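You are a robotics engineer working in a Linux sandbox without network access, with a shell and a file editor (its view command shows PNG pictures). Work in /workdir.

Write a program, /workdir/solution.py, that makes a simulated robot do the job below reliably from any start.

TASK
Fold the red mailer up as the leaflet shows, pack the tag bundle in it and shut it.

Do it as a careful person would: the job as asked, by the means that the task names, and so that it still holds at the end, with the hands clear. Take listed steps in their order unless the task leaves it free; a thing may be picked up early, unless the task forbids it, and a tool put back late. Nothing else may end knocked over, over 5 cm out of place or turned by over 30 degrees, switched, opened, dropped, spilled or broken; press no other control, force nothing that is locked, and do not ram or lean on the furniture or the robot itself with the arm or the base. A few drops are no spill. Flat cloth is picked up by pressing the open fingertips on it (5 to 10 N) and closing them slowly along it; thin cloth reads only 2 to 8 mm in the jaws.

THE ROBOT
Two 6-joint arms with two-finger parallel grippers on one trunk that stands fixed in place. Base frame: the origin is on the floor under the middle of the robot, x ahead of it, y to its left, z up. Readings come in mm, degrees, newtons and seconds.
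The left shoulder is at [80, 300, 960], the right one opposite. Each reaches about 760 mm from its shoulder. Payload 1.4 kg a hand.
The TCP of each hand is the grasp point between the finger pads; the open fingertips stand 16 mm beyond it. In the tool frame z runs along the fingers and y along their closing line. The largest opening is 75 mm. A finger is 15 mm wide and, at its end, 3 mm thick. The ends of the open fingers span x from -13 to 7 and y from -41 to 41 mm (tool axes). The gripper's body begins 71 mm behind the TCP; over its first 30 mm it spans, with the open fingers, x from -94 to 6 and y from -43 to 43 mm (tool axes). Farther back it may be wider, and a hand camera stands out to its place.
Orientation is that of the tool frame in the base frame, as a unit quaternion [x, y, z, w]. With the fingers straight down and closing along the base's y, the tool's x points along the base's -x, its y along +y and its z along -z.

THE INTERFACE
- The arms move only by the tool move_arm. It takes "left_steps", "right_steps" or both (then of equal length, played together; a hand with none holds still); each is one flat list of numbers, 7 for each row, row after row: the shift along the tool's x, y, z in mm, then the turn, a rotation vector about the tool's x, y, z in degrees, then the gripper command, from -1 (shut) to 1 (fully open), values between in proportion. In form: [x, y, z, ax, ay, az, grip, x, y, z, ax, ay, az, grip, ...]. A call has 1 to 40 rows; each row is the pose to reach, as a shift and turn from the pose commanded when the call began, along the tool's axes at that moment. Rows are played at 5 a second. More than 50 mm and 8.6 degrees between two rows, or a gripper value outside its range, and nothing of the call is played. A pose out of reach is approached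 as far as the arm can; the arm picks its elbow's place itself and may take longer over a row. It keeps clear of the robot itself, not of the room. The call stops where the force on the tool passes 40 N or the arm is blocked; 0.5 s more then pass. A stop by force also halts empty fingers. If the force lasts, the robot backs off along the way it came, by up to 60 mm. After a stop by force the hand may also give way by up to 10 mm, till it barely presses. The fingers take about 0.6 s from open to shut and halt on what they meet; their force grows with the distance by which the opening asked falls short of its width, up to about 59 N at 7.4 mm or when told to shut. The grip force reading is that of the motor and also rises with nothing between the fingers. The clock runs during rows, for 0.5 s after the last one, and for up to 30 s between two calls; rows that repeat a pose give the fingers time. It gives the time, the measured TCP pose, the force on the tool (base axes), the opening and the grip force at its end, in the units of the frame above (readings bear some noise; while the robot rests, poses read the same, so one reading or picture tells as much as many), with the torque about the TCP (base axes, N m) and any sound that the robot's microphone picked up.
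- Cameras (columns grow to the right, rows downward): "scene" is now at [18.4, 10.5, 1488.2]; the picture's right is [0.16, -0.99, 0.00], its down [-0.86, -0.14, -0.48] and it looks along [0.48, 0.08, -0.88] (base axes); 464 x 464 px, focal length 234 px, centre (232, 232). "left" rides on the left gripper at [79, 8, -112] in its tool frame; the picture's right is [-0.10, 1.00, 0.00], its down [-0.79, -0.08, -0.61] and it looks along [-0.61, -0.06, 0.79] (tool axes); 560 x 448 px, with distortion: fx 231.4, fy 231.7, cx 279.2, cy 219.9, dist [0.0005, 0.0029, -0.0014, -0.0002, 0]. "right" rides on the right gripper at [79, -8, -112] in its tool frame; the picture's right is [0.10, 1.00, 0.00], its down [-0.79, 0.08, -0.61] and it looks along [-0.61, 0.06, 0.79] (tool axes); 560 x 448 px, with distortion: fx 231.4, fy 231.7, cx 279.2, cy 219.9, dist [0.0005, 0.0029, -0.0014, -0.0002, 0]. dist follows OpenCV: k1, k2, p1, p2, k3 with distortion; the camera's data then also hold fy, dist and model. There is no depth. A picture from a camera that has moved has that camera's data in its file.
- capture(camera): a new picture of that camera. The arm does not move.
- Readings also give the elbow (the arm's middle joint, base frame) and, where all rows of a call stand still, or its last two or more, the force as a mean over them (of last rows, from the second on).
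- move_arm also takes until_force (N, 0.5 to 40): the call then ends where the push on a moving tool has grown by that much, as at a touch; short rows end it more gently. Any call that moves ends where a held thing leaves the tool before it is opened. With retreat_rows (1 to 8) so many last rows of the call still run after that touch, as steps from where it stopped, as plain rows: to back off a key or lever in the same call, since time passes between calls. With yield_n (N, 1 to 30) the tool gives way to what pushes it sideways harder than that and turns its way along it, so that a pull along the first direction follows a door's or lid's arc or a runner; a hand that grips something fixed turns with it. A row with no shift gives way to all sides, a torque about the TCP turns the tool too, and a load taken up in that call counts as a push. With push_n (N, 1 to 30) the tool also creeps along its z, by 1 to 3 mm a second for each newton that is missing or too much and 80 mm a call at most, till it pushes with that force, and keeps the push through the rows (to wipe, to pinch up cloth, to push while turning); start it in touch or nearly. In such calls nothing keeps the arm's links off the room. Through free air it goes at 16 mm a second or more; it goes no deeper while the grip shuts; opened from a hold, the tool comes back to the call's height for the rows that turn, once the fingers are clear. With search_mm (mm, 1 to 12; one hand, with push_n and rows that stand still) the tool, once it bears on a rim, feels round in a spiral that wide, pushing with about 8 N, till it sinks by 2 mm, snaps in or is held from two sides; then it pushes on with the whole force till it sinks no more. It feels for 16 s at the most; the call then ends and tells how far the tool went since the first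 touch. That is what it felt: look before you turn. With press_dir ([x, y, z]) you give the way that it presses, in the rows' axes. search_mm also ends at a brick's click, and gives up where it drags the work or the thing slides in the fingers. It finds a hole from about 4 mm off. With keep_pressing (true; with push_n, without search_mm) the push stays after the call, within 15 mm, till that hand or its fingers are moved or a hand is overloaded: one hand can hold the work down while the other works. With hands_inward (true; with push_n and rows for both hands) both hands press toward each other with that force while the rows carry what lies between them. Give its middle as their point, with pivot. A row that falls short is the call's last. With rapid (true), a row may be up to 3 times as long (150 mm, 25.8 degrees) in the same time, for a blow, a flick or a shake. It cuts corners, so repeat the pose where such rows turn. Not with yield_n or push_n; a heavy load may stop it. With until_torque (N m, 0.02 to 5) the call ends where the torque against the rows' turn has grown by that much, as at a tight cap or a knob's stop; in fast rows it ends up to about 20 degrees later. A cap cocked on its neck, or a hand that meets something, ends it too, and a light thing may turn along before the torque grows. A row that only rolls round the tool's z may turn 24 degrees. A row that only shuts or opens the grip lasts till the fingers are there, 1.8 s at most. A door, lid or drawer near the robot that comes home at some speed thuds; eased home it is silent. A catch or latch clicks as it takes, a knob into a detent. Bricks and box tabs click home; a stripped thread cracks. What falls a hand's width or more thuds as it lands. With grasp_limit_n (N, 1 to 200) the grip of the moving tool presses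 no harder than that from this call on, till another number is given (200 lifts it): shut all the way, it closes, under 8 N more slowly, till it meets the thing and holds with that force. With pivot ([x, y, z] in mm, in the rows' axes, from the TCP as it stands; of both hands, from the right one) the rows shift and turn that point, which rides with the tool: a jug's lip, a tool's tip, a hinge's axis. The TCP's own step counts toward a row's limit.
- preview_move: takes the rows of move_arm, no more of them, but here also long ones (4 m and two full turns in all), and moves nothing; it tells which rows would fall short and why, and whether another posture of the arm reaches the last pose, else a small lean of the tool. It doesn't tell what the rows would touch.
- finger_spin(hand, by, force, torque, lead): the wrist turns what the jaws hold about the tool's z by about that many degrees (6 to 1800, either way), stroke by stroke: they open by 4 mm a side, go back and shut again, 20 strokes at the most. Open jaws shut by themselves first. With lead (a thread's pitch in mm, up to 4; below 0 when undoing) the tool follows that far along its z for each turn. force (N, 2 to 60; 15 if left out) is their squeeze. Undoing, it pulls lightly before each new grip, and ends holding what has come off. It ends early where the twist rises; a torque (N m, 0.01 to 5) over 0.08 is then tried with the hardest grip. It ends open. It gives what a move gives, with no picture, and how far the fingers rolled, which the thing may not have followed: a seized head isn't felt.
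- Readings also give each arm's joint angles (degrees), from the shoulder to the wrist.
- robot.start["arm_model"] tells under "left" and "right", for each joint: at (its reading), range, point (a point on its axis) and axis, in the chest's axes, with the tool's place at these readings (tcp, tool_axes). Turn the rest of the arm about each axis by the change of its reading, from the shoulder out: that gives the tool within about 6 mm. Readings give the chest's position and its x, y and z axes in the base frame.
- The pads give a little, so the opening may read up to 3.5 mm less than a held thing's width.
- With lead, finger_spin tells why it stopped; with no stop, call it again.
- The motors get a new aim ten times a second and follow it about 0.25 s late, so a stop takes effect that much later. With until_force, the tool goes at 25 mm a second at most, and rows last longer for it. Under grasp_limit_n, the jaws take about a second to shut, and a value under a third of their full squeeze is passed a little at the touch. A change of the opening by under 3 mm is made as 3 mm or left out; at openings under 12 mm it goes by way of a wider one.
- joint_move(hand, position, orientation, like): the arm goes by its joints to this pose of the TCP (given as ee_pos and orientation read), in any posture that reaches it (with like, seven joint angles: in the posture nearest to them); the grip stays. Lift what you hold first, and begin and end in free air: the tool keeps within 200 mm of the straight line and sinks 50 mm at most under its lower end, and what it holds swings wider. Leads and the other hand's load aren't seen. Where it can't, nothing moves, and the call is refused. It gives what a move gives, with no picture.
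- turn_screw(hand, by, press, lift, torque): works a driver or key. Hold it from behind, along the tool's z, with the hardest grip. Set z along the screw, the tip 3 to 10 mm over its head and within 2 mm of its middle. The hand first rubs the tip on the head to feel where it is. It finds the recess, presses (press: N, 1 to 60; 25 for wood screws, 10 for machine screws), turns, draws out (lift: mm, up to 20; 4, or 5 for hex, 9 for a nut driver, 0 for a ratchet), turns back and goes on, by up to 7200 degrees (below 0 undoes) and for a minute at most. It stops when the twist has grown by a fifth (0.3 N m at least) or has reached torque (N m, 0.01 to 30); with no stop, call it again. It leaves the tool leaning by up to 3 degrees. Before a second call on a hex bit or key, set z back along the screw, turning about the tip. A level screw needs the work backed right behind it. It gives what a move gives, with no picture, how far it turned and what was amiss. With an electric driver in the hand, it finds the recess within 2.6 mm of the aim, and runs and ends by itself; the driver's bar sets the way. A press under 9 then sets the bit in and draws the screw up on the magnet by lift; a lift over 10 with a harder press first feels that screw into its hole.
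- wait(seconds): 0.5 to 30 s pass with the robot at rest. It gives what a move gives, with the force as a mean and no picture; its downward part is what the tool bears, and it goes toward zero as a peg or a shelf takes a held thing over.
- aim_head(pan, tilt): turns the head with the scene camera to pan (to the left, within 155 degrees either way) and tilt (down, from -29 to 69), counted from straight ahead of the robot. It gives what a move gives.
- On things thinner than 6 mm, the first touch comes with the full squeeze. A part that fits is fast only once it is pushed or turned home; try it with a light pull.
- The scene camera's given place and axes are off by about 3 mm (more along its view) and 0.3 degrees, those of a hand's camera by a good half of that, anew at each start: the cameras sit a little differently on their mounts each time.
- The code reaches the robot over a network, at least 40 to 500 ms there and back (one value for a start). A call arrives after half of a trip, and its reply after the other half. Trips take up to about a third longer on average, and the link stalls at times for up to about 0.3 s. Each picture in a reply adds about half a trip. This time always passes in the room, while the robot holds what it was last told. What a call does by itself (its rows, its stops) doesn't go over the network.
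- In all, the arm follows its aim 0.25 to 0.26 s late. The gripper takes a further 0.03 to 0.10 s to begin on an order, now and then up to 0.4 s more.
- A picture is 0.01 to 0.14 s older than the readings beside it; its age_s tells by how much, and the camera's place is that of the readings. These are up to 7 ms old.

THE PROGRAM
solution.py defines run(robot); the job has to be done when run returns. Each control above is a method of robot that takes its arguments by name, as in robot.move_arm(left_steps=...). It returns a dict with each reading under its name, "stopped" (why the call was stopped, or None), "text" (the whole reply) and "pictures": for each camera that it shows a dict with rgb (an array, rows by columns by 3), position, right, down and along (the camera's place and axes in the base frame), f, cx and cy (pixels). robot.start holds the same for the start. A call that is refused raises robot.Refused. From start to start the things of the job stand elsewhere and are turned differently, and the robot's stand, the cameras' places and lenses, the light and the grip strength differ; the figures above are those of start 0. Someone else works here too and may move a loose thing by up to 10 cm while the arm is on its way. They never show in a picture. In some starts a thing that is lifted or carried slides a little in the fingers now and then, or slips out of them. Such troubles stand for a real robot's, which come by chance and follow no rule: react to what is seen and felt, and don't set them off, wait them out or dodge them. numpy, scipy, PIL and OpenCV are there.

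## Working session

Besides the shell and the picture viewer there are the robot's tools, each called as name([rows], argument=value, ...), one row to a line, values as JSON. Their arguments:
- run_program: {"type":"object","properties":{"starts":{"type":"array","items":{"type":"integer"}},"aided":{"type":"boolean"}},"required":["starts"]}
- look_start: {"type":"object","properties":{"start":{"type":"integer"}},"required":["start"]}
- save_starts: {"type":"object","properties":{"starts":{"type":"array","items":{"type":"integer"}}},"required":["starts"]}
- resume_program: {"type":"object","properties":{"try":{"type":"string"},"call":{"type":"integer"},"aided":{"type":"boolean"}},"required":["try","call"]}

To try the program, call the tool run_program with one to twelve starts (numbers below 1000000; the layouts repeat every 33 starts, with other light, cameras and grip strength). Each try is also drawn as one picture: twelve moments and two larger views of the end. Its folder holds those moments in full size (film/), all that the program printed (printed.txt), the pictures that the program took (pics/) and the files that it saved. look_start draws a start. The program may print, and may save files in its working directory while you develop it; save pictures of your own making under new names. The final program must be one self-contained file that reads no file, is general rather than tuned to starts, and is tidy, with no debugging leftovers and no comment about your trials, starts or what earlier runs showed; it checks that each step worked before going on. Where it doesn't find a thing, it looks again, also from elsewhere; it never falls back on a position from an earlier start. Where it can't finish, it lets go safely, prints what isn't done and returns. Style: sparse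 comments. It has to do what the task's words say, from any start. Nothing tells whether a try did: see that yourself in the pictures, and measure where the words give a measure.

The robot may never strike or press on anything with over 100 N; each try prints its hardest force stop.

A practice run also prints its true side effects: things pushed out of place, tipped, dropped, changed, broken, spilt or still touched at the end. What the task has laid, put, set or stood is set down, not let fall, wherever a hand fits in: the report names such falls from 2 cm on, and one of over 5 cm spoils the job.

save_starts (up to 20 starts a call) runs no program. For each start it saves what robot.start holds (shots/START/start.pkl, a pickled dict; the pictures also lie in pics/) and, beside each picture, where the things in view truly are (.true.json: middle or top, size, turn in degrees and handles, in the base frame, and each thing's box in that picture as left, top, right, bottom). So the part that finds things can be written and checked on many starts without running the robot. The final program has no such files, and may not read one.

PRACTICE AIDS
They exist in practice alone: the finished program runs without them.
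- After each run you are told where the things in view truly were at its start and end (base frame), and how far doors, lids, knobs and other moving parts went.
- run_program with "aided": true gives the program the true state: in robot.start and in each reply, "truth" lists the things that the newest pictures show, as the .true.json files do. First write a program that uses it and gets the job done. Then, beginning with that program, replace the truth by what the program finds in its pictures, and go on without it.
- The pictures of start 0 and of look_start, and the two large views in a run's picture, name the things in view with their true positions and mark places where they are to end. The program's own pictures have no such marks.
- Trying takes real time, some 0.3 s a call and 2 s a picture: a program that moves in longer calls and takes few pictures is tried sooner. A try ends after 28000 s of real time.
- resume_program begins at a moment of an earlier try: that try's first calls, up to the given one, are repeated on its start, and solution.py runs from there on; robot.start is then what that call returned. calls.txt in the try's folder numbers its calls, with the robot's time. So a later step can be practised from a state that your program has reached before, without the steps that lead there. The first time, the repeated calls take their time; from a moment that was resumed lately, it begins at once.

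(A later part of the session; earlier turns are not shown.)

```bash
cd /workdir; for s in 0 1 12 20; do echo $s; grep -B1 -A5 '== 7' runs/081_start$s/out.txt | cut -c1-130; done; echo 8; grep -B1 -A5 '== 7' runs/079_start8/out.txt | cut -c1-130; grep -v '^   *\[\|sights' runs/081_start2/out.txt | cut -c1-150 | head -44
```

```text
0
 275 attempt s [411.  76. -91.] e[-0.5 -0.7 -0.5] 0.86/294 lid=-17?
== 7 packing the tag bundle call 275 t=525 cpu=29
   276 bundle [531.  -98.  -91.5] 0.85 [-1.  -1.9 -0.4] ([532.0, -96.0, 751.0], 0)
   278 bundle [533.  -99.  -91.5] 0.93 [ 1.  -2.9 -0.4] ([532.0, -96.0, 751.0], 0)
 285 pack s [412.  77. -90.] e[-0.2 -0.6  0.2] 0.85/286 lid=-21?
   286 bundle [412.   74.  -88.5] 0.86 [-1.  -0.9  0.6] ([413.0, 75.0, 753.0], 0)
== 8 right wing call 286 t=553 cpu=31
1
 284 attempt s [430.  78. -90.] e[ 0.8  0.1 -0.1] 0.98/333 lid=-20?
== 7 packing the tag bundle call 284 t=474 cpu=32
   285 bundle [ 587. -116.  -24.] 0.6 [ 0.7  0.4 -0.3] ([584.0, -120.0, 751.0], 0)
   287 bundle [ 591. -119.  -24.] 0.86 [ 4.7 -2.6 -0.3] ([584.0, -120.0, 751.0], 0)
 294 pack s [431.  83. -90.] e[ 0.9 -1.   0.7] 0.95/328 lid=-22?
   295 bundle [434.   76.   91.5] 0.81 [-0.3  1.4  1.2] ([432.0, 71.0, 753.0], 0)
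== 8 right wing call 295 t=501 cpu=35
12
 276 attempt s [412.  76. -91.] e[ 0.3 -0.3  0.2] 0.99/340 lid=-16?
== 7 packing the tag bundle call 276 t=461 cpu=29
   277 bundle [ 533.  -158.    91.5] 0.85 [-2.8  0.5  0.5] ([539.0, -158.0, 751.0], 0)
   279 bundle [ 536.  -160.    91.5] 0.9 [ 0.2 -1.5  0.5] ([539.0, -158.0, 751.0], 0)
 286 pack s [412.  95. -93.] e[ 0.5 -1.9  0.3] 0.87/316 lid=-19?
   287 bundle [413.  77.  90.] 0.81 [-0.8  0.5  1. ] ([417.0, 77.0, 753.0], 0)
== 8 right wing call 287 t=487 cpu=31
20
 300 attempt s [473.  77. -90.] e[-2.7 -0.8  0.8] 0.98/359 lid=-16?
== 7 packing the tag bundle call 300 t=540 cpu=31
   301 bundle [ 614. -146. -126.] 0.78 [-2.8 -0.2 -0.1] ([615.0, -149.0, 751.0], 0)
   303 bundle [ 616. -149. -126.] 0.91 [-0.8 -3.2 -0.1] ([615.0, -149.0, 751.0], 0)
 310 pack s [473.  78. -90.] e[-1.6 -0.3 -0. ] 0.99/363 lid=-17?
   311 bundle [473.   75.  -88.5] 0.78 [ 0.2 -1.2  0.4] ([471.0, 73.0, 753.0], 0)
== 8 right wing call 311 t=568 cpu=33
8
 266 attempt s [412.  77. -91.] e[ 0.4  0.6 -0.3] 0.99/336 lid=-18?
== 7 packing the tag bundle call 266 t=466 cpu=25
   267 bundle [561.  -95.  175.5] 0.56 [-1.3  1.2  0.7] ([563.0, -96.0, 751.0], 0)
   269 bundle [561.  -97.  175.5] 0.87 [-1.3 -0.8  0.7] ([563.0, -96.0, 751.0], 0)
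 276 pack s [416.  78. -88.] e[0.2 0.6 0. ] 0.99/335 lid=-21?
   277 bundle [416.   78.  -91.5] 0.62 [0.7 0.2 0.7] ([416.0, 78.0, 753.0], 0)
== 8 right wing call 277 t=495 cpu=27
== 0 finding the things call 0 t=0 cpu=1
 3 stock [463.1 102.3  27. ] [-2.  -0.5 -0.1] table 318 -118 556 [680.  30.]
   3 bundle [709. -45. 168.] 0.73 [-3.  -0.5  0.1] ([714.0, -44.0, 751.0], 0)
 4 calibrate s [463. 102.  27.] e[0.3 0.  0. ] 0.92/301 
 20 stock [465.2 102.5  27. ] [ 0.1 -0.4 -0.2] table 320 -120 556 [682.  30.]
   20 bundle [711.  -45.  169.5] 0.73 [-3.1 -0.6  1.7] ([714.0, -44.0, 751.0], 0)
   23 bundle [711.  -45.  169.5] 0.73 [-3.1 -0.6  1.7] ([714.0, -44.0, 751.0], 0)
 28 clear_bundle s [464. 102.  27.] e[-0.8 -0.4 -0. ] 0.94/307 
   29 bundle [583.  -79.  169.5] 0.77 [-2.1 -0.6 -0.3] ([585.0, -78.0, 751.0], 0)
 34 bring_blank slr [465. 102.  27.] e[-0.1 -0.6  0.1] 0.95/398 
 40 bring_blank slr [391. 113.   5.] e[-0.6  0.4  0. ] 0.86/408 
 43 calibrate s [392. 114.   5.] e[ 0.3  1.  -0.1] 0.91/296 
 67 stock [391.8 113.3   4.9] [ 0.7  0.3 -0.1] table 320 -118 558 [684.  32.]
   67 bundle [584.  -79.  169.5] 0.77 [-1.7 -1.3 -0.4] ([585.0, -78.0, 751.0], 0)
== 1 back wall call 67 t=143 cpu=14
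 70 hold sr [393. 113.   5.] e[ 1.  -0.5 -0.1] 0.93/417 back=-0 lid=0
 74 back_wall sr [391. 113.   5.] e[-0.6  0.3 -0.1] 0.92/356 back=-0 lid=0
 85 lift_lid slr [391. 113.   5.] e[-0.5 -0.5 -0.2] 0.95/227 back=59 lid=21
 89 pinch_lid slr [394. 114.   4.] e[ 1.9  0.3 -0.3] 0.91/261 back=65 lid=22
93    back_wall l at[-6.7  7.9 30.7] err[-6.7 -2.  -0.3] push[ 1.  -4.8 -5.5] F[ 9.7 -7.2 -6. ] w1.3
 97 back_wall slr [393. 114.   5.] e[ 1.1  0.4 -0. ] 0.97/288 back=87 lid=-6
 103 drag_by_lid sl [405.  99. -79.] e[-0.  -0.4  0.1] 0.83/288 back=93 lid=-9 tilt2
 106 drag_by_lid sl [399. 100. -80.] e[ 0.5 -0.9 -0.2] 0.83/253 back=94 lid=-11
 110 hold slr [400. 100. -80.] e[ 0.7 -0.8 -0.2] 0.86/405 back=93 lid=-10
 117 attempt s [395. 100. -77.] e[ 0.9  0.2 -0.2] 0.92/300 back=69? lid=-14?
== 2 front wall call 117 t=225 cpu=18
 120 hold sr [394. 100. -77.] e[ 0.2  0.2 -0. ] 0.95/428 front=1 back=69 lid=-14
 124 front_wall sr [393. 100. -77.] e[-0.3  0.2 -0. ] 0.95/328 front=1 back=69 lid=-14
 130 front_wall slr [397. 101. -80.] e[-0.6 -0.6 -0.1] 0.93/321 front=-1 back=68 lid=-15
Trouble: the front wall doesn't lift
    130 front_wall:1540 < attempt:1818 [ 21.1  75.8  30.6  33.1  94.4 132.   21.9  17.5 284.5]

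== end call 130 t=249 cpu=20
```

```bash
cd /workdir && ls && wc -l dev/*.py && cat dev/x1.py
```

```text
__pycache__
dev
dry.sh
l
lib.py
mk.sh
o
pics
runs
sheet.py
shots
solution.py
start0
tab.py
v
   127 dev/a_kin.py
   130 dev/b_model.py
   262 dev/c_view.py
   159 dev/d_arm.py
   109 dev/dbg.py
    67 dev/dry.py
    73 dev/e_room.py
    17 dev/edges.py
   115 dev/f_hands.py
    24 dev/fitb.py
    30 dev/fitc.py
   178 dev/g_eyes.py
   256 dev/h_move.py
   461 dev/k_job.py
    11 dev/layouts.py
    84 dev/m_run.py
     3 dev/mom.py
    60 dev/mosaic.py
    11 dev/off.py
    28 dev/ops.py
    16 dev/ortho.py
     2 dev/sub.py
    14 dev/t_flat.py
    15 dev/vis0.py
     1 dev/x1.py
    16 dev/x2.py
    17 dev/zeval.py
    21 dev/zsee.py
  2307 total
USE_TRUTH=False; ONCE=True
```

```bash
cd /workdir && cat dev/k_job.py
```

```text
# ---------------------------------------------------------------- folding

LENGTH = {'front': 157, 'back': 157, 'lid': 145, 'tuck': 137, 'outer': 93, 'top': 87, 'ear': 43, 'wing': 83}
WORKER = {-1: 'left', 1: 'right'}
WALLS = 'front', 'back'
LID_DEPTH = 78  # from the TCP to the crease of the pinched lid


def moment(kind, angle):
    """What it takes to fold a crease so far, in N mm."""
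    return 0.028 * LENGTH[kind] * np.clip(0.41 * angle + 8, 0, max(angle, 0))


def pad(R, toward, width):
    """The end of the pad of the finger that lies toward a side."""
    return vec(1, np.sign(R[:, 1] @ toward) * width / 2, 16)


def side_angles(s, outer, top, inner):
    return {('outer', s): outer, ('top', s): top, ('inner', s): inner}


def front_push(box, lean, angle, share=1.0):
    """The outer pad on the front wall, at first on its overhanging edge; the tool starts with this lean."""
    width = np.interp(angle, (0, 40, 90), (75, 70, 30))
    R = frame(box.way(0.1, sin(np.interp(angle, (0, 60), (lean, 10))), -1), box.way(-1, 0))
    if angle < 80:
        depth = np.interp(angle, (0, 20), (lean - 2, 8))
        p, push = box.at(-42, -WALL - 45.5 * cos(angle), 0.8 + 45.5 * sin(angle)) + R[:, 2] * depth, box.way(0, 4)
    else:
        p = box.but({'front': angle}).at(-42, -WALL - 38, 0, 'front')
        push = moment('front', angle) / 38 * box.way(0, sin(angle), cos(angle))
    return Aim(p, R, width, push * share, pad(R, box.way(0, -1), width))


def wall_grip(box, angle, width=SHUT):
    box = box.but({'front': angle})
    return Aim(box.at(-42, -WALL - 22, CARD / 2, 'front'), frame(box.way(0, 1, 0, 'front'), box.way(-1, 0)), width)


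def way_to(start, end):
    return places_between(start, vec(*end[:2], start[2] + wrap(end[2] - start[2])))


class Folder(Mover):
    def __init__(self, robot):
        super().__init__(robot)
        self.lid_depth = LID_DEPTH

    def hold(self, hand, work, boxes, spots, force=20, gripping=False):
        """Pins the card down on one of these spots, clear of the other hand's work and of the card in all these states."""
        card = np.vstack([card_points(box, ['bottom']) for box in boxes])
        card = card[card[:, 2] > TABLE + 4]
        work = work[::max(len(work) // 7, 1)] + work[-1:]
        out = outward(hand, self.box.origin)[0]

        def options():
            for tilt in (30, 20, 42):
                for azimuth in (0, 25, 50, -25, 75):
                    for roll in (0, 45, -45, 90, -90):
                        R = frame(pointing(out - SIGN[hand] * azimuth, tilt), -pointing(out, 90)) @ spin([0, 0, roll])
                        yield from (Aim(self.box.at(u, v, CARD), R, tip=lowest_tip(R)) for u, v in spots)

        def room(aim):
            own = min(self.room(hand, [aim, aim.shifted(-aim.R[:, 2] * 60)], work[-1]), hand_gap(aim, card).min(initial=99) + 6)
            return own if own < 4 else min(own, self.room(OTHER[hand], work, aim, alone=False))

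        aim = choose(options(), room)
        if not gripping and self.room(hand, [aim], alone=False) < min(room(aim), 15):
            self.park(OTHER[hand])
        self.travel(hand, aim.shifted(-aim.R[:, 2] * 60))
        self.confirm()
        self.go(hand, aim.shifted(-aim.R[:, 2] * 4), speed=100)
        self.go(hand, aim.shifted(UP * 2), aim.but(push=-UP * 4), aim.but(push=-UP * force), speed=50)

    def skis(self, s, R, t, force=0):
        """The slopes of both fingers on a side's finished wall, or on its ears, a share t of the way to upright walls."""
        box = self.box
        if box.angles['outer', s] > 80:
            return Aim(box.at(s * 78, -12, 48.6), R, 24, -UP * force, vec(-15, 0, 6))

        def touched(along, t):
            bent = box.but({wall: box.angles[wall] + (94 - box.angles[wall]) * t for wall in WALLS})
            front, back = (bent.at(s * (EAR + along), k * (WALL + 54.3 - 0.6 * along), 0.8, (wall + ' ear', s)) for wall, k in zip(WALLS, (-1, 1)))
            return (front + back) / 2, abs((back - front) @ box.way(0, 1) * (R[:, 1] @ box.way(0, 1))) - 11
        p, width = touched(choose(range(26, 36), lambda along: OPEN - touched(along, 0)[1], 0, -np.inf), t)
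        return Aim(p, R, np.clip(width, 12.5, OPEN), -UP * force, vec(-21, 0, 0))

    def steady(self, s, work):
        """Holds the box by one side, and with that its walls upright."""
        hand, skis = WORKER[s], partial(self.skis, s)

        def room(R):
            return min(self.room(hand, [skis(R, 0), skis(R, 1)], work[0]), self.room(WORKER[-s], work, skis(R, 1), alone=False))

        ways = [self.box.way(-s * cos(turn), sin(turn)) for turn in (0, -10, -20, 10, -30)]
        R = choose((frame(way * sin(tilt) - UP * cos(tilt), way) for tilt in (44, 50) for way in ways), room, 14)
        self.travel(hand, skis(R, 0).shifted(UP * 30))
        self.confirm()
        self.go(hand, skis(R, 0).shifted(UP * 3), skis(R, 0, 7), skis(R, 0, 7), speed=50)
        steps = int(94 - min(self.box.angles[wall] for wall in WALLS)) // 6 + 1
        self.play({hand: [skis(R, t, 11) for t in np.linspace(0, 1, steps)] + [skis(R, 1, 17)]})
        self.box = self.box.but({'front': 90, 'back': 90})
        self.see()

    def release(self, hand):
        self.let_go(hand)
        self.park(hand, OTHER[hand])

    def pry(self, hand, edge, angles, force):
        """Lifts a flat flap by the friction of a pad on its cut edge; gives the way off it."""
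        def pushed(angle, along, down=0, out=0):
            aim, inward = edge(angle)
            return aim.shifted(-inward * out, push=inward * along - UP * down)
        self.travel(hand, pushed(0, 0, out=4).shifted(UP * 30))
        self.go(hand, pushed(0, 0, out=4).shifted(UP * 3), speed=80)
        touch = (0, 1, 4), (0, 5, 4), (0, 5, 4), (3, 5, 2), (6, 4), (6, 4), (force(0) + 1, 2.5), (force(0), 1)
        self.play({hand: [pushed(0, *x) for x in touch] + [pushed(a, force(a)) for a in angles]})
        return pushed(angles[-1], 0), pushed(angles[-1] * 0.8, 0, out=22)

    # ------------------------------------------------------------ back wall

    def lid_edge(self, chord):
        box = self.box
        R, r = frame(box.way(0, -sin(4), -cos(4)), box.way(-1, 0)), TIP - WALL - min(chord, 45) ** 2 / 400
        return (Aim(box.at(0, WALL + r * cos(chord), r * sin(chord) + 0.2), R, 70, tip=pad(R, box.way(0, 1), 70)),
                box.way(0, -cos(chord), -sin(chord)))

    def lid_grip(self, back, bend, width=SHUT, share=0.0, place=None):
        box = Mailer(self.box.place if place is None else place, {'back': back, 'lid': bend})
        force = share * (moment('back', back) + moment('lid', -bend)) / (LID - WALL)
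        return Aim(box.at(0, LID, CARD / 2, 'lid'), frame(box.way(0, -1, 0, 'lid'), box.way(-1, 0)), width,
                   force * box.way(0, 0, 1, 'back'), vec(1, 0, self.lid_depth))

    def lift_lid(self):
        hand = 'left'
        # a first lift leaves the edge just off the table, where the pad gets below it
        self.go(hand, *self.pry(hand, self.lid_edge, np.arange(1, 20, 2), lambda a: 7), speed=60)
        for _ in range(5):
            self.pry(hand, self.lid_edge, np.r_[1:30:2, 31:65:3], lambda a: np.interp(a, (15, 40, 55), (4, 2, 1)))
            self.go(hand, self.lid_edge(0)[0].but(p=self.box.at(0, 84, 98), push=self.box.way(0, -1.5)), speed=70)
            back = self.see({'back': 33, 'lid': 59}, {'back': 0, 'lid': 0}).angles['back']
            if back > 15:
                return self.pinch_lid(back, 88 - back)
            self.box = self.box.but({'back': 0, 'lid': 0})
        raise Trouble("the lid doesn't lift")

    def pinch_lid(self, back, bend):
        self.lid_depth = LID_DEPTH
        self.go('left', self.lid_grip(back, bend, 30), *[self.lid_grip(back, bend)] * 4, speed=60, grasp_limit_n=40)
        crease, tool = self.see({'back': back, 'lid': bend}).at(0, LID, CARD / 2, 'lid'), self.arms['left'].actual()
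        self.lid_depth = (crease - tool.tcp()) @ tool.R[:, 2]

    def take_lid(self):
        """Takes the raised lid between the fingers, coming from its side."""
        self.lid_depth, back = LID_DEPTH, self.box.angles['back']
        rest, bend = self.box.angles['lid'], self.upright(self.box.place) - back

        def way_in(turn):
            wide = self.lid_grip(back, turn, OPEN)
            wide = wide.shifted(self.box.but({'lid': turn}).way(0, 0, np.clip(95 * sin(rest - turn), -45, 45), 'lid'))
            return [wide.shifted(self.box.way(-150, 0)), wide]
        aside, wide = choose(map(way_in, np.arange(max(rest, bend - 20), bend + 25, 5)), partial(self.room, 'left'), 5)
        self.travel('left', aside)
        self.confirm()
        self.go('left', wide, speed=90)
        self.pinch_lid(back, bend)

    def upright(self, place):
        """The angle at which the left arm can hold the lid with the blank at a place."""
        return choose(range(82, 120, 4), lambda back: self.arms['left'].joints(self.lid_grip(back, 0, place=place).shifted(UP * 4))[1], 8)

    def back_wall(self):
        grip, flat = self.lid_grip, self.box.at(0, TIP, 0, 'tuck')[2] < TABLE + 60
        if flat:
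            self.box = Mailer(self.box.place)
            self.bring_blank()
        self.loose |= {'back', 'lid'}
        self.hold('right', [self.lid_edge(0)[0], self.lid_edge(40)[0], grip(90, 0), grip(140, -45)],
                  [self.box.but({'back': 140, 'lid': -45})], [(0, -18), (15, -18)])
        self.see()
        self.lift_lid() if flat else self.take_lid()
        self.go('left', *[grip(*x, share=1) for x in ((42, 45), (55, 32), (72, 16), (90, 0)) if x[0] > self.box.angles['back']], speed=60)
        self.go('left', *[grip(*x, share=1) for x in ((110, -20), (125, -35), (140, -45))], speed=70)
        self.peek()  #D
        self.go('left', grip(120, -30, share=0.5), grip(100, -15), grip(82, 0), speed=70)
        self.see({'back': 82, 'lid': 0})
        self.go('left', grip(82, 0).shifted(UP * 4))
        self.let_go('right')
        self.park('right')
        self.drag_by_lid()

    def drag_by_lid(self):
        """Takes the blank to where its front wall sticks out over the table's edge."""
        goal = choose((self.edge_place + (x, 0, 0) for x in range(14)), lambda place: self.front_room(Mailer(place), 8), 2, -np.inf)
        path = way_to(self.box.place, goal)
        backs = np.maximum.accumulate([self.upright(place) for place in path])
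        back, aim = backs[-1], goal
        self.go('left', *[self.lid_grip(a, 0, place=place).shifted(UP * 4) for a, place in zip(backs, path)], speed=100)
        self.box = self.box.but({'back': back, 'lid': 0})
        for _ in range(2):
            self.box = self.box.at_place(goal)
            miss = (Mailer(goal).at(-42, -RIM) - self.see().at(-42, -RIM))[0]
            if not 1.5 < abs(miss) < 25:
                break
            aim = aim + (miss, 0, 0)
            self.go('left', self.lid_grip(back, 0, place=aim).shifted(UP * 4), speed=50)
        box, wide = self.box, self.lid_grip(back, 0, OPEN, place=aim)
        self.hold('right', [self.arms['left'].aim, wide], [box], [(104, 0), (150, 0)], 12, gripping=True)
        self.go('left', wide, wide.shifted(box.way(-150, 0)), speed=100)
        self.box = box.but({'back': 72, 'lid': -12})
        self.let_go('right')
        self.park()

    # ------------------------------------------------------------ front wall

    def front_room(self, box, lean):
        return self.room('left', [front_push(box, lean, 0, 0).shifted(box.way(0, -lean / 2))])

    def front_wall(self):
        hand = 'left'
        if not 4 < self.table.front - self.box.at(-42, -RIM)[0] < 35 or abs(wrap(self.box.place[2] + 85)) > 18 or self.front_room(self.box, 6) < 0:
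            self.take_lid()
            self.drag_by_lid()
            self.see()
        self.loose.add('front')
        lean = choose(range(10, 5, -1), partial(self.front_room, self.box), 1)

        def push(angle, share=1.0):
            return front_push(self.box, lean, angle, share)
        self.hold('right', [push(a) for a in range(0, 141, 20)] + [wall_grip(self.box, 88)],
                  [self.box.but({'front': a}) for a in (90, 140)], [(40, 22), (55, 10)])
        start = front_push(self.see(), lean, 0, 0).shifted(self.box.way(0, -lean / 2))
        self.travel(hand, start.shifted(self.box.way(0, 12, 30)))
        self.go(hand, start.shifted(UP * 14), start, push(0), speed=35)
        self.play({hand: [push(a) for a in range(0, 141, 5)] + [push(a, 0) for a in range(135, 80, -10)]})
        if self.see({'front': 80}, {'front': 0}).angles['front'] < 50:
            raise Trouble("the front wall doesn't lift")
        self.go(hand, wall_grip(self.box, 88, 30), *[wall_grip(self.box, 88)] * 3, speed=60, grasp_limit_n=30)
        self.let_go('right')
        self.park('right')
        self.drag_by_wall(88, 74)

    def drag_by_wall(self, angle, rest):
        """Takes the box by its front wall to where the hands have room."""
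        box, hand = self.box, 'left'
        self.go(hand, *[wall_grip(Mailer(place), angle) for place in way_to(box.place, self.bench_place)], speed=80)
        self.box = box = box.but({'front': rest}).at_place(self.bench_place)
        self.go(hand, wall_grip(box, rest), wall_grip(box, rest, 30), wall_grip(box, rest, 30), speed=60)
        self.let_go(hand)
        self.park(hand)

    def centre_box(self):
        """Brings the box back to its place if it has got away from it."""
        miss = self.box.place - self.bench_place
        if np.abs(miss[:2]).max() > 25 or abs(wrap(miss[2])) > 10:
            angle = self.box.angles['front']
            grip = wall_grip(self.box, angle, 30)
            self.travel('left', grip.shifted(-60 * grip.R[:, 2]))
            self.confirm()
            self.go('left', wall_grip(self.box, angle, 30), *[wall_grip(self.box, angle)] * 3, speed=60, grasp_limit_n=30)
            self.drag_by_wall(angle, angle)
            self.see(place=(12, 12, 10))

    # ------------------------------------------------------------ ears

    def ear_push(self, s, wall, angle, share=1.0):
        box, name, t = self.box, (wall + ' ear', s), 1 if wall == 'back' else -1
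        bent = box.but({name: angle, wall: np.interp(angle, (0, 110, 160), (box.angles[wall], 58, 45))})
        p, turn = bent.at(s * (EAR + 29), t * (WALL + 15), -4, name), np.interp(angle, (0, 90, 160), (-10, 0, 35))
        p += bent.way(0, t, 0, wall) * max(TABLE + 9 - p[2], 0) / sin(bent.angles[wall])
        R = facing(WORKER[s], p, box.way(-s * cos(turn) * sin(38), t * sin(turn) * sin(38), -cos(38)), box.way(-s, 0))
        return Aim(p, R, SHUT, share * moment('ear', angle) / 29 * bent.way(0, 0, 1, name), vec(1, 0, 16))

    def ears(self, s):
        hand = WORKER[s]
        self.centre_box()
        self.hold(OTHER[hand], [self.ear_push(s, wall, a) for wall in WALLS for a in (-25, 60, 110, 160)], [self.box], [(-s * 10, 0), (-s * 25, 0)])
        self.see()
        for wall in WALLS:
            name, push = (wall + ' ear', s), partial(self.ear_push, s, wall)
            self.loose.add(name)
            for dwell in (10, 25, 40):
                first = self.box.angles[name] - 25
                if first > 60:
                    break
                self.travel(hand, push(first, 0).shifted(-40 * push(first).R[:, 2]))
                self.go(hand, push(first, 0), speed=70)
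                self.play({hand: [push(a) for a in np.arange(first + 10, 162, 9)] + [push(162)] * dwell + [push(a, 0) for a in range(150, 60, -14)]})
                self.let_go(hand, 50)
                self.see({name: 88, wall: 55}, {})
        self.release(OTHER[hand])

    # ------------------------------------------------------------ side walls

    def side_lean(self, s, lean):
        return self.box.R @ spin([0, s * lean, 0]) @ spin([28, 0, 0]) @ frame(-UP, (0, -1, 0))

    def side_edge(self, s, angle):
        box, R = self.box, self.side_lean(s, 4)
        return (Aim(box.at(s * (131 + 47 * cos(angle)), -22, 47 * sin(angle) + 0.2), R, 40, tip=pad(R, box.way(s, 0), 40) + (6, 0, 0)),
                box.way(-s * cos(angle), 0, -sin(angle)))

    def side_push(self, s, outer, over, lean=0, width=SHUT, reach=23, share=1.0):
        """One finger on the inner wall, which is turned by over against the outer wall."""
        box = self.box
        bent = box.but(side_angles(s, outer, over / 2, over / 2))
        p, R = bent.at(s * (INNER + reach), -6, 0, ('inner', s)), self.side_lean(s, lean)
        arms = [box.local(p) - box.local(bent.at(s * u, 0, 0.8, on)) for u, on in ((SIDE, 'bottom'), (130, ('top', s)))]
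        force = np.linalg.solve([(-a[2], s * a[0]) for a in arms], [moment('outer', outer), moment('top', over / 2)])
        force *= share * min(1, 4.5 / max(np.linalg.norm(force), 1e-6))
        tip = pad(R, box.way(-s, 0), width + np.interp(outer + over, (170, 200), (5.6, 0))) + (5, 0, 0)
        return Aim(p, R, width, box.way(s * force[0], 0, force[1]), tip)

    def lift_side(self, s):
        for _ in range(6):
            if self.box.at(s * END, 0, 0, ('inner', s))[2] > TABLE + 11:
                return
            self.go(WORKER[s], *self.pry(WORKER[s], partial(self.side_edge, s), np.arange(4, 77, 6), lambda a: 4), speed=60)
            self.see(side_angles(s, 0, 17, 3), side_angles(s, 0, 0, 0))
        raise Trouble("a side doesn't lift")

    def roll_side(self, s):
        hand, way, push = WORKER[s], self.box.way, partial(self.side_push, s)
        under = push(0, 25, 50, share=0)
        self.travel(hand, under.shifted(way(s * 45, 0, 25)))
        self.go(hand, under.shifted(way(s * 30, 0)), under, push(10, 42, 50, share=0.5), push(35, 50, 45), push(50, 54, 35),
                push(65, 60, 22, 25), push(80, 66, 10, 45), push(90, 75, 0, 56, 30), speed=45)
        self.go(hand, *[push(*x, 32) for x in ((88, 105, -5, 56), (88, 130, -12, 54), (90, 152, -20, 42))], speed=45)
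        self.peek()  #D

    def lock_side(self, s):
        """Pinches the doubled wall and slides down it till the tab drops into its slot."""
        hand, R = WORKER[s], self.side_lean(s, -20)

        def pinch(u, z, width=None):
            gap = (SIDE + CARD / 2 - u) * cos(20) + (48.6 - z) * sin(20)
            return Aim(self.box.at(s * u, -6, z), R, gap if width is None else width, tip=pad(R, self.box.way(-s, 0), gap) + (5, 0, 0))
        self.go(hand, pinch(62, 19), pinch(62, 19), speed=40)
        shut = pinch(75.2, 22.5, SHUT)
        self.go(hand, pinch(68, 20.5, SHUT), *[shut] * 4, grasp_limit_n=30)
        self.peek()  #D
        self.go(hand, shut, shut, shut.shifted(-UP * 12), speed=15, grasp_limit_n=5)
        self.peek()  #D
        self.go(hand, *[shut.shifted(-UP * 5, width=34)] * 3, grasp_limit_n=200)
        self.let_go(hand)

    def side(self, s):
        self.centre_box()
        self.loose |= set(side_angles(s, 0, 0, 0))
        push = partial(self.side_push, s)
        self.steady(-s, [self.side_edge(s, 76)[0], push(90, 75, 0, 56, 30), push(90, 152, -20, 42, 32), push(90, 180, -20, 12, 25)])
        self.lift_side(s)
        self.roll_side(s)
        self.box = self.box.but({**side_angles(s, 90, 90, 90), ('front ear', s): 90, ('back ear', s): 90})
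        self.heard = ''
        self.lock_side(s)
        if 'click' not in self.heard:
            self.steady(s, [self.arms[WORKER[-s]].aim])
            self.let_go(WORKER[s])
        if 'click' not in self.heard:
            raise Trouble("a side wall's tab didn't click")
        self.loose -= {*side_angles(s, 0, 0, 0), ('front ear', s), ('back ear', s), *WALLS}
        self.release(WORKER[-s])

    # ------------------------------------------------------------ lid

    def wing_tilt(self, s, turn):
        return self.box.R @ spin([0, 0, -s * turn]) @ frame((-s * sin(50), 0, -cos(50)), (s, 0, 0))

    def wing_grip(self, s, angle, width=SHUT):
        p = self.box.but({'lid': 0, ('wing', s): angle}).at(s * (WING + 16), LID + 48, CARD / 2, ('wing', s))
        return Aim(p, self.wing_tilt(s, angle), width, tip=vec(-5, 0, 16))

    def wing_squeeze(self, s, angle, lid=0, behind=0):
        """The front finger on the wing, the other one behind the lid."""
        box = self.box.but({'lid': 0})
        p, R = box.but({('wing', s): angle, 'lid': lid}).at(s * (WING + 23), LID + 52, 0, ('wing', s)), self.wing_tilt(s, 0)
        width = box.local(p, 'lid')[2] + behind
        tip = pad(R, box.way(0, -1), width + np.interp(angle, (70, 110), (5.6, 0))) - (6, 0, 0)
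        return Aim(p, R, width, box.way(-s * np.interp(angle, (60, 100, 140), (0, 3.5, 0)), 0), tip)

    def wing(self, s):
        hand, grip, squeeze = WORKER[s], partial(self.wing_grip, s), partial(self.wing_squeeze, s)
        self.centre_box()
        self.loose.add(('wing', s))
        self.steady(-s, [grip(0), grip(60), grip(115), squeeze(165)])
        way = self.box.way
        if self.box.angles['wing', s] < 35:
            start = grip(0, 60).shifted(way(0, 8))
            self.travel(hand, start.shifted(way(s * 45, 0, 15)))
            self.go(hand, start, grip(0, 30), *[grip(0)] * 3, speed=80, grasp_limit_n=25)
            self.play({hand: [grip(a) for a in np.r_[np.linspace(5, 115, 23), np.linspace(108, 60, 8)]] + [grip(60, 16)] * 2})
            self.go(hand, grip(60, 16).shifted(way(s * 22, -38, 10)), speed=80)
            self.peek()  #D
        else:
            self.travel(hand, squeeze(55, -10, 36).shifted(way(s * 50, -10, 5)))
        start = squeeze(55, -10, 36)
        self.go(hand, start.shifted(way(s * 35, -10, 5)), start.shifted(way(s * 12, 0)), speed=120)
        self.go(hand, *[squeeze(*x) for x in ((70, -10, 36), (95, -11, 36), (115, -13, 36), (128, -8, 15), (142, 0, 0), (168, 0, 0), (168, 0, 0))], speed=45)
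        self.peek()  #D
        loose = squeeze(168).about(POINT).but(width=62).shifted(way(0, -17))
        self.go(hand, loose, loose.shifted(way(s * 50, 0, 20)), speed=60)
        self.box = self.box.but({('wing', s): 88, 'lid': -8})
        self.release(OTHER[hand])

    def tuck_grip(self, lid, tuck, width=SHUT):
        box = self.box.but({'lid': lid, 'tuck': tuck})
        return Aim(box.at(-25, TUCK + 12, CARD / 2, 'tuck'), frame(box.way(0, -1, 0, 'tuck'), box.way(-1, 0)), width)

    def tuck_squeeze(self, lid, tuck, tilt=8, behind=0, reach=28, force=0):
        """One finger on the tuck flap, the other behind or on the lid."""
        box = self.box.but({'lid': lid, 'tuck': tuck})
        lean = np.interp(self.bench_place[0], (410, 480), (16, 25))
        p, R = box.at(-12, TUCK + reach, 0, 'tuck'), box.R @ spin([tilt, 0, 0]) @ frame((sin(lean), 0, -cos(lean)), (-1, 0, 0))
        width = box.local(p, 'lid')[2] / cos(lid - tilt) + behind
        tip = pad(R, box.way(0, -1), width + np.interp(tuck + lid - tilt, (70, 110), (5.6, 0))) + (6, 0, 0)
        return Aim(p, R, width, unit(box.at(-12, LID, 0, 'lid') - p) * force, tip)

    def lid_press(self, lid, tilt, width, force):
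        R = self.tuck_squeeze(lid, 90, tilt).R
        return Aim(self.box.but({'lid': lid}).at(-12, TUCK - 26, 0, 'lid'), R, width, -UP * force, pad(R, self.box.way(0, 1), width) + (6, 0, 0))

    def fold_tuck(self):
        hand, grip = 'left', self.tuck_grip
        starts = {tilt: grip(0, tilt, 70).shifted(self.box.way(0, 11 + tilt / 3)) for tilt in range(8, 33, 6)}
        tilt = choose(starts, lambda tilt: self.room(hand, [starts[tilt].shifted(UP * 45)]), 4)
        self.travel(hand, starts[tilt].shifted(UP * 45))
        self.go(hand, starts[tilt], grip(4, tilt, 30), *[grip(4, tilt)] * 3, speed=80, grasp_limit_n=25)
        self.play({hand: [grip(4 - 22 * t, tilt + (100 - tilt) * t) for t in np.linspace(0.05, 1, 20)]
                   + [grip(-18 + 14 * t, 100 - 48 * t) for t in np.linspace(0.15, 1, 7)] + [grip(-4, 52, 24)] * 2})
        self.go(hand, grip(-4, 52, 24).shifted(-grip(-4, 52).R[:, 2] * 40), speed=80)
        self.see({'lid': -8, 'tuck': 50}, {'lid': -8})

    def lid(self):
        hand, grip, squeeze, press = 'left', self.tuck_grip, self.tuck_squeeze, self.lid_press
        self.centre_box()
        self.loose.add('tuck')
        self.steady(1, [grip(4, 8), grip(-7, 50), grip(-18, 100), squeeze(15, 64, 0, 25), squeeze(0, 165)])
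        for _ in range(3):
            if self.box.angles['tuck'] < 35:
                self.fold_tuck()
        start = squeeze(-8, 50, 8, 25, 31)
        self.travel(hand, start.shifted(self.box.way(0, 8, 20)))
        self.go(hand, start.shifted(self.box.way(0, 4, 4)), squeeze(8, 54, 4, 25, 30, 0.5), squeeze(16, 64, -2, 20, 29, 1),
                squeeze(20, 80, -8, 15, force=2), squeeze(22, 95, -8, 6, force=3), squeeze(22, 106, -8, force=3), squeeze(24, 112, -8),
                speed=45, grasp_limit_n=40)
        self.peek()  #D
        self.let_go('right')
        self.play({hand: [squeeze(a, 112, a - 32) for a in np.linspace(28, 75, 14)]})
        self.peek()  #D
        self.go(hand, press(75, 25, 42, 2), press(78, 5, 52, 3), speed=45)
        self.go(hand, press(89, 0, 56, 5), press(93, 0, 56, 10), press(93, 0, 56, 10), speed=30)
        self.peek()  #D
        self.box = self.box.but({'lid': 91, 'tuck': 88})
        self.park('right')
        # a crease that is held for a while springs back less
        self.pause(8)
        self.release(hand)
```

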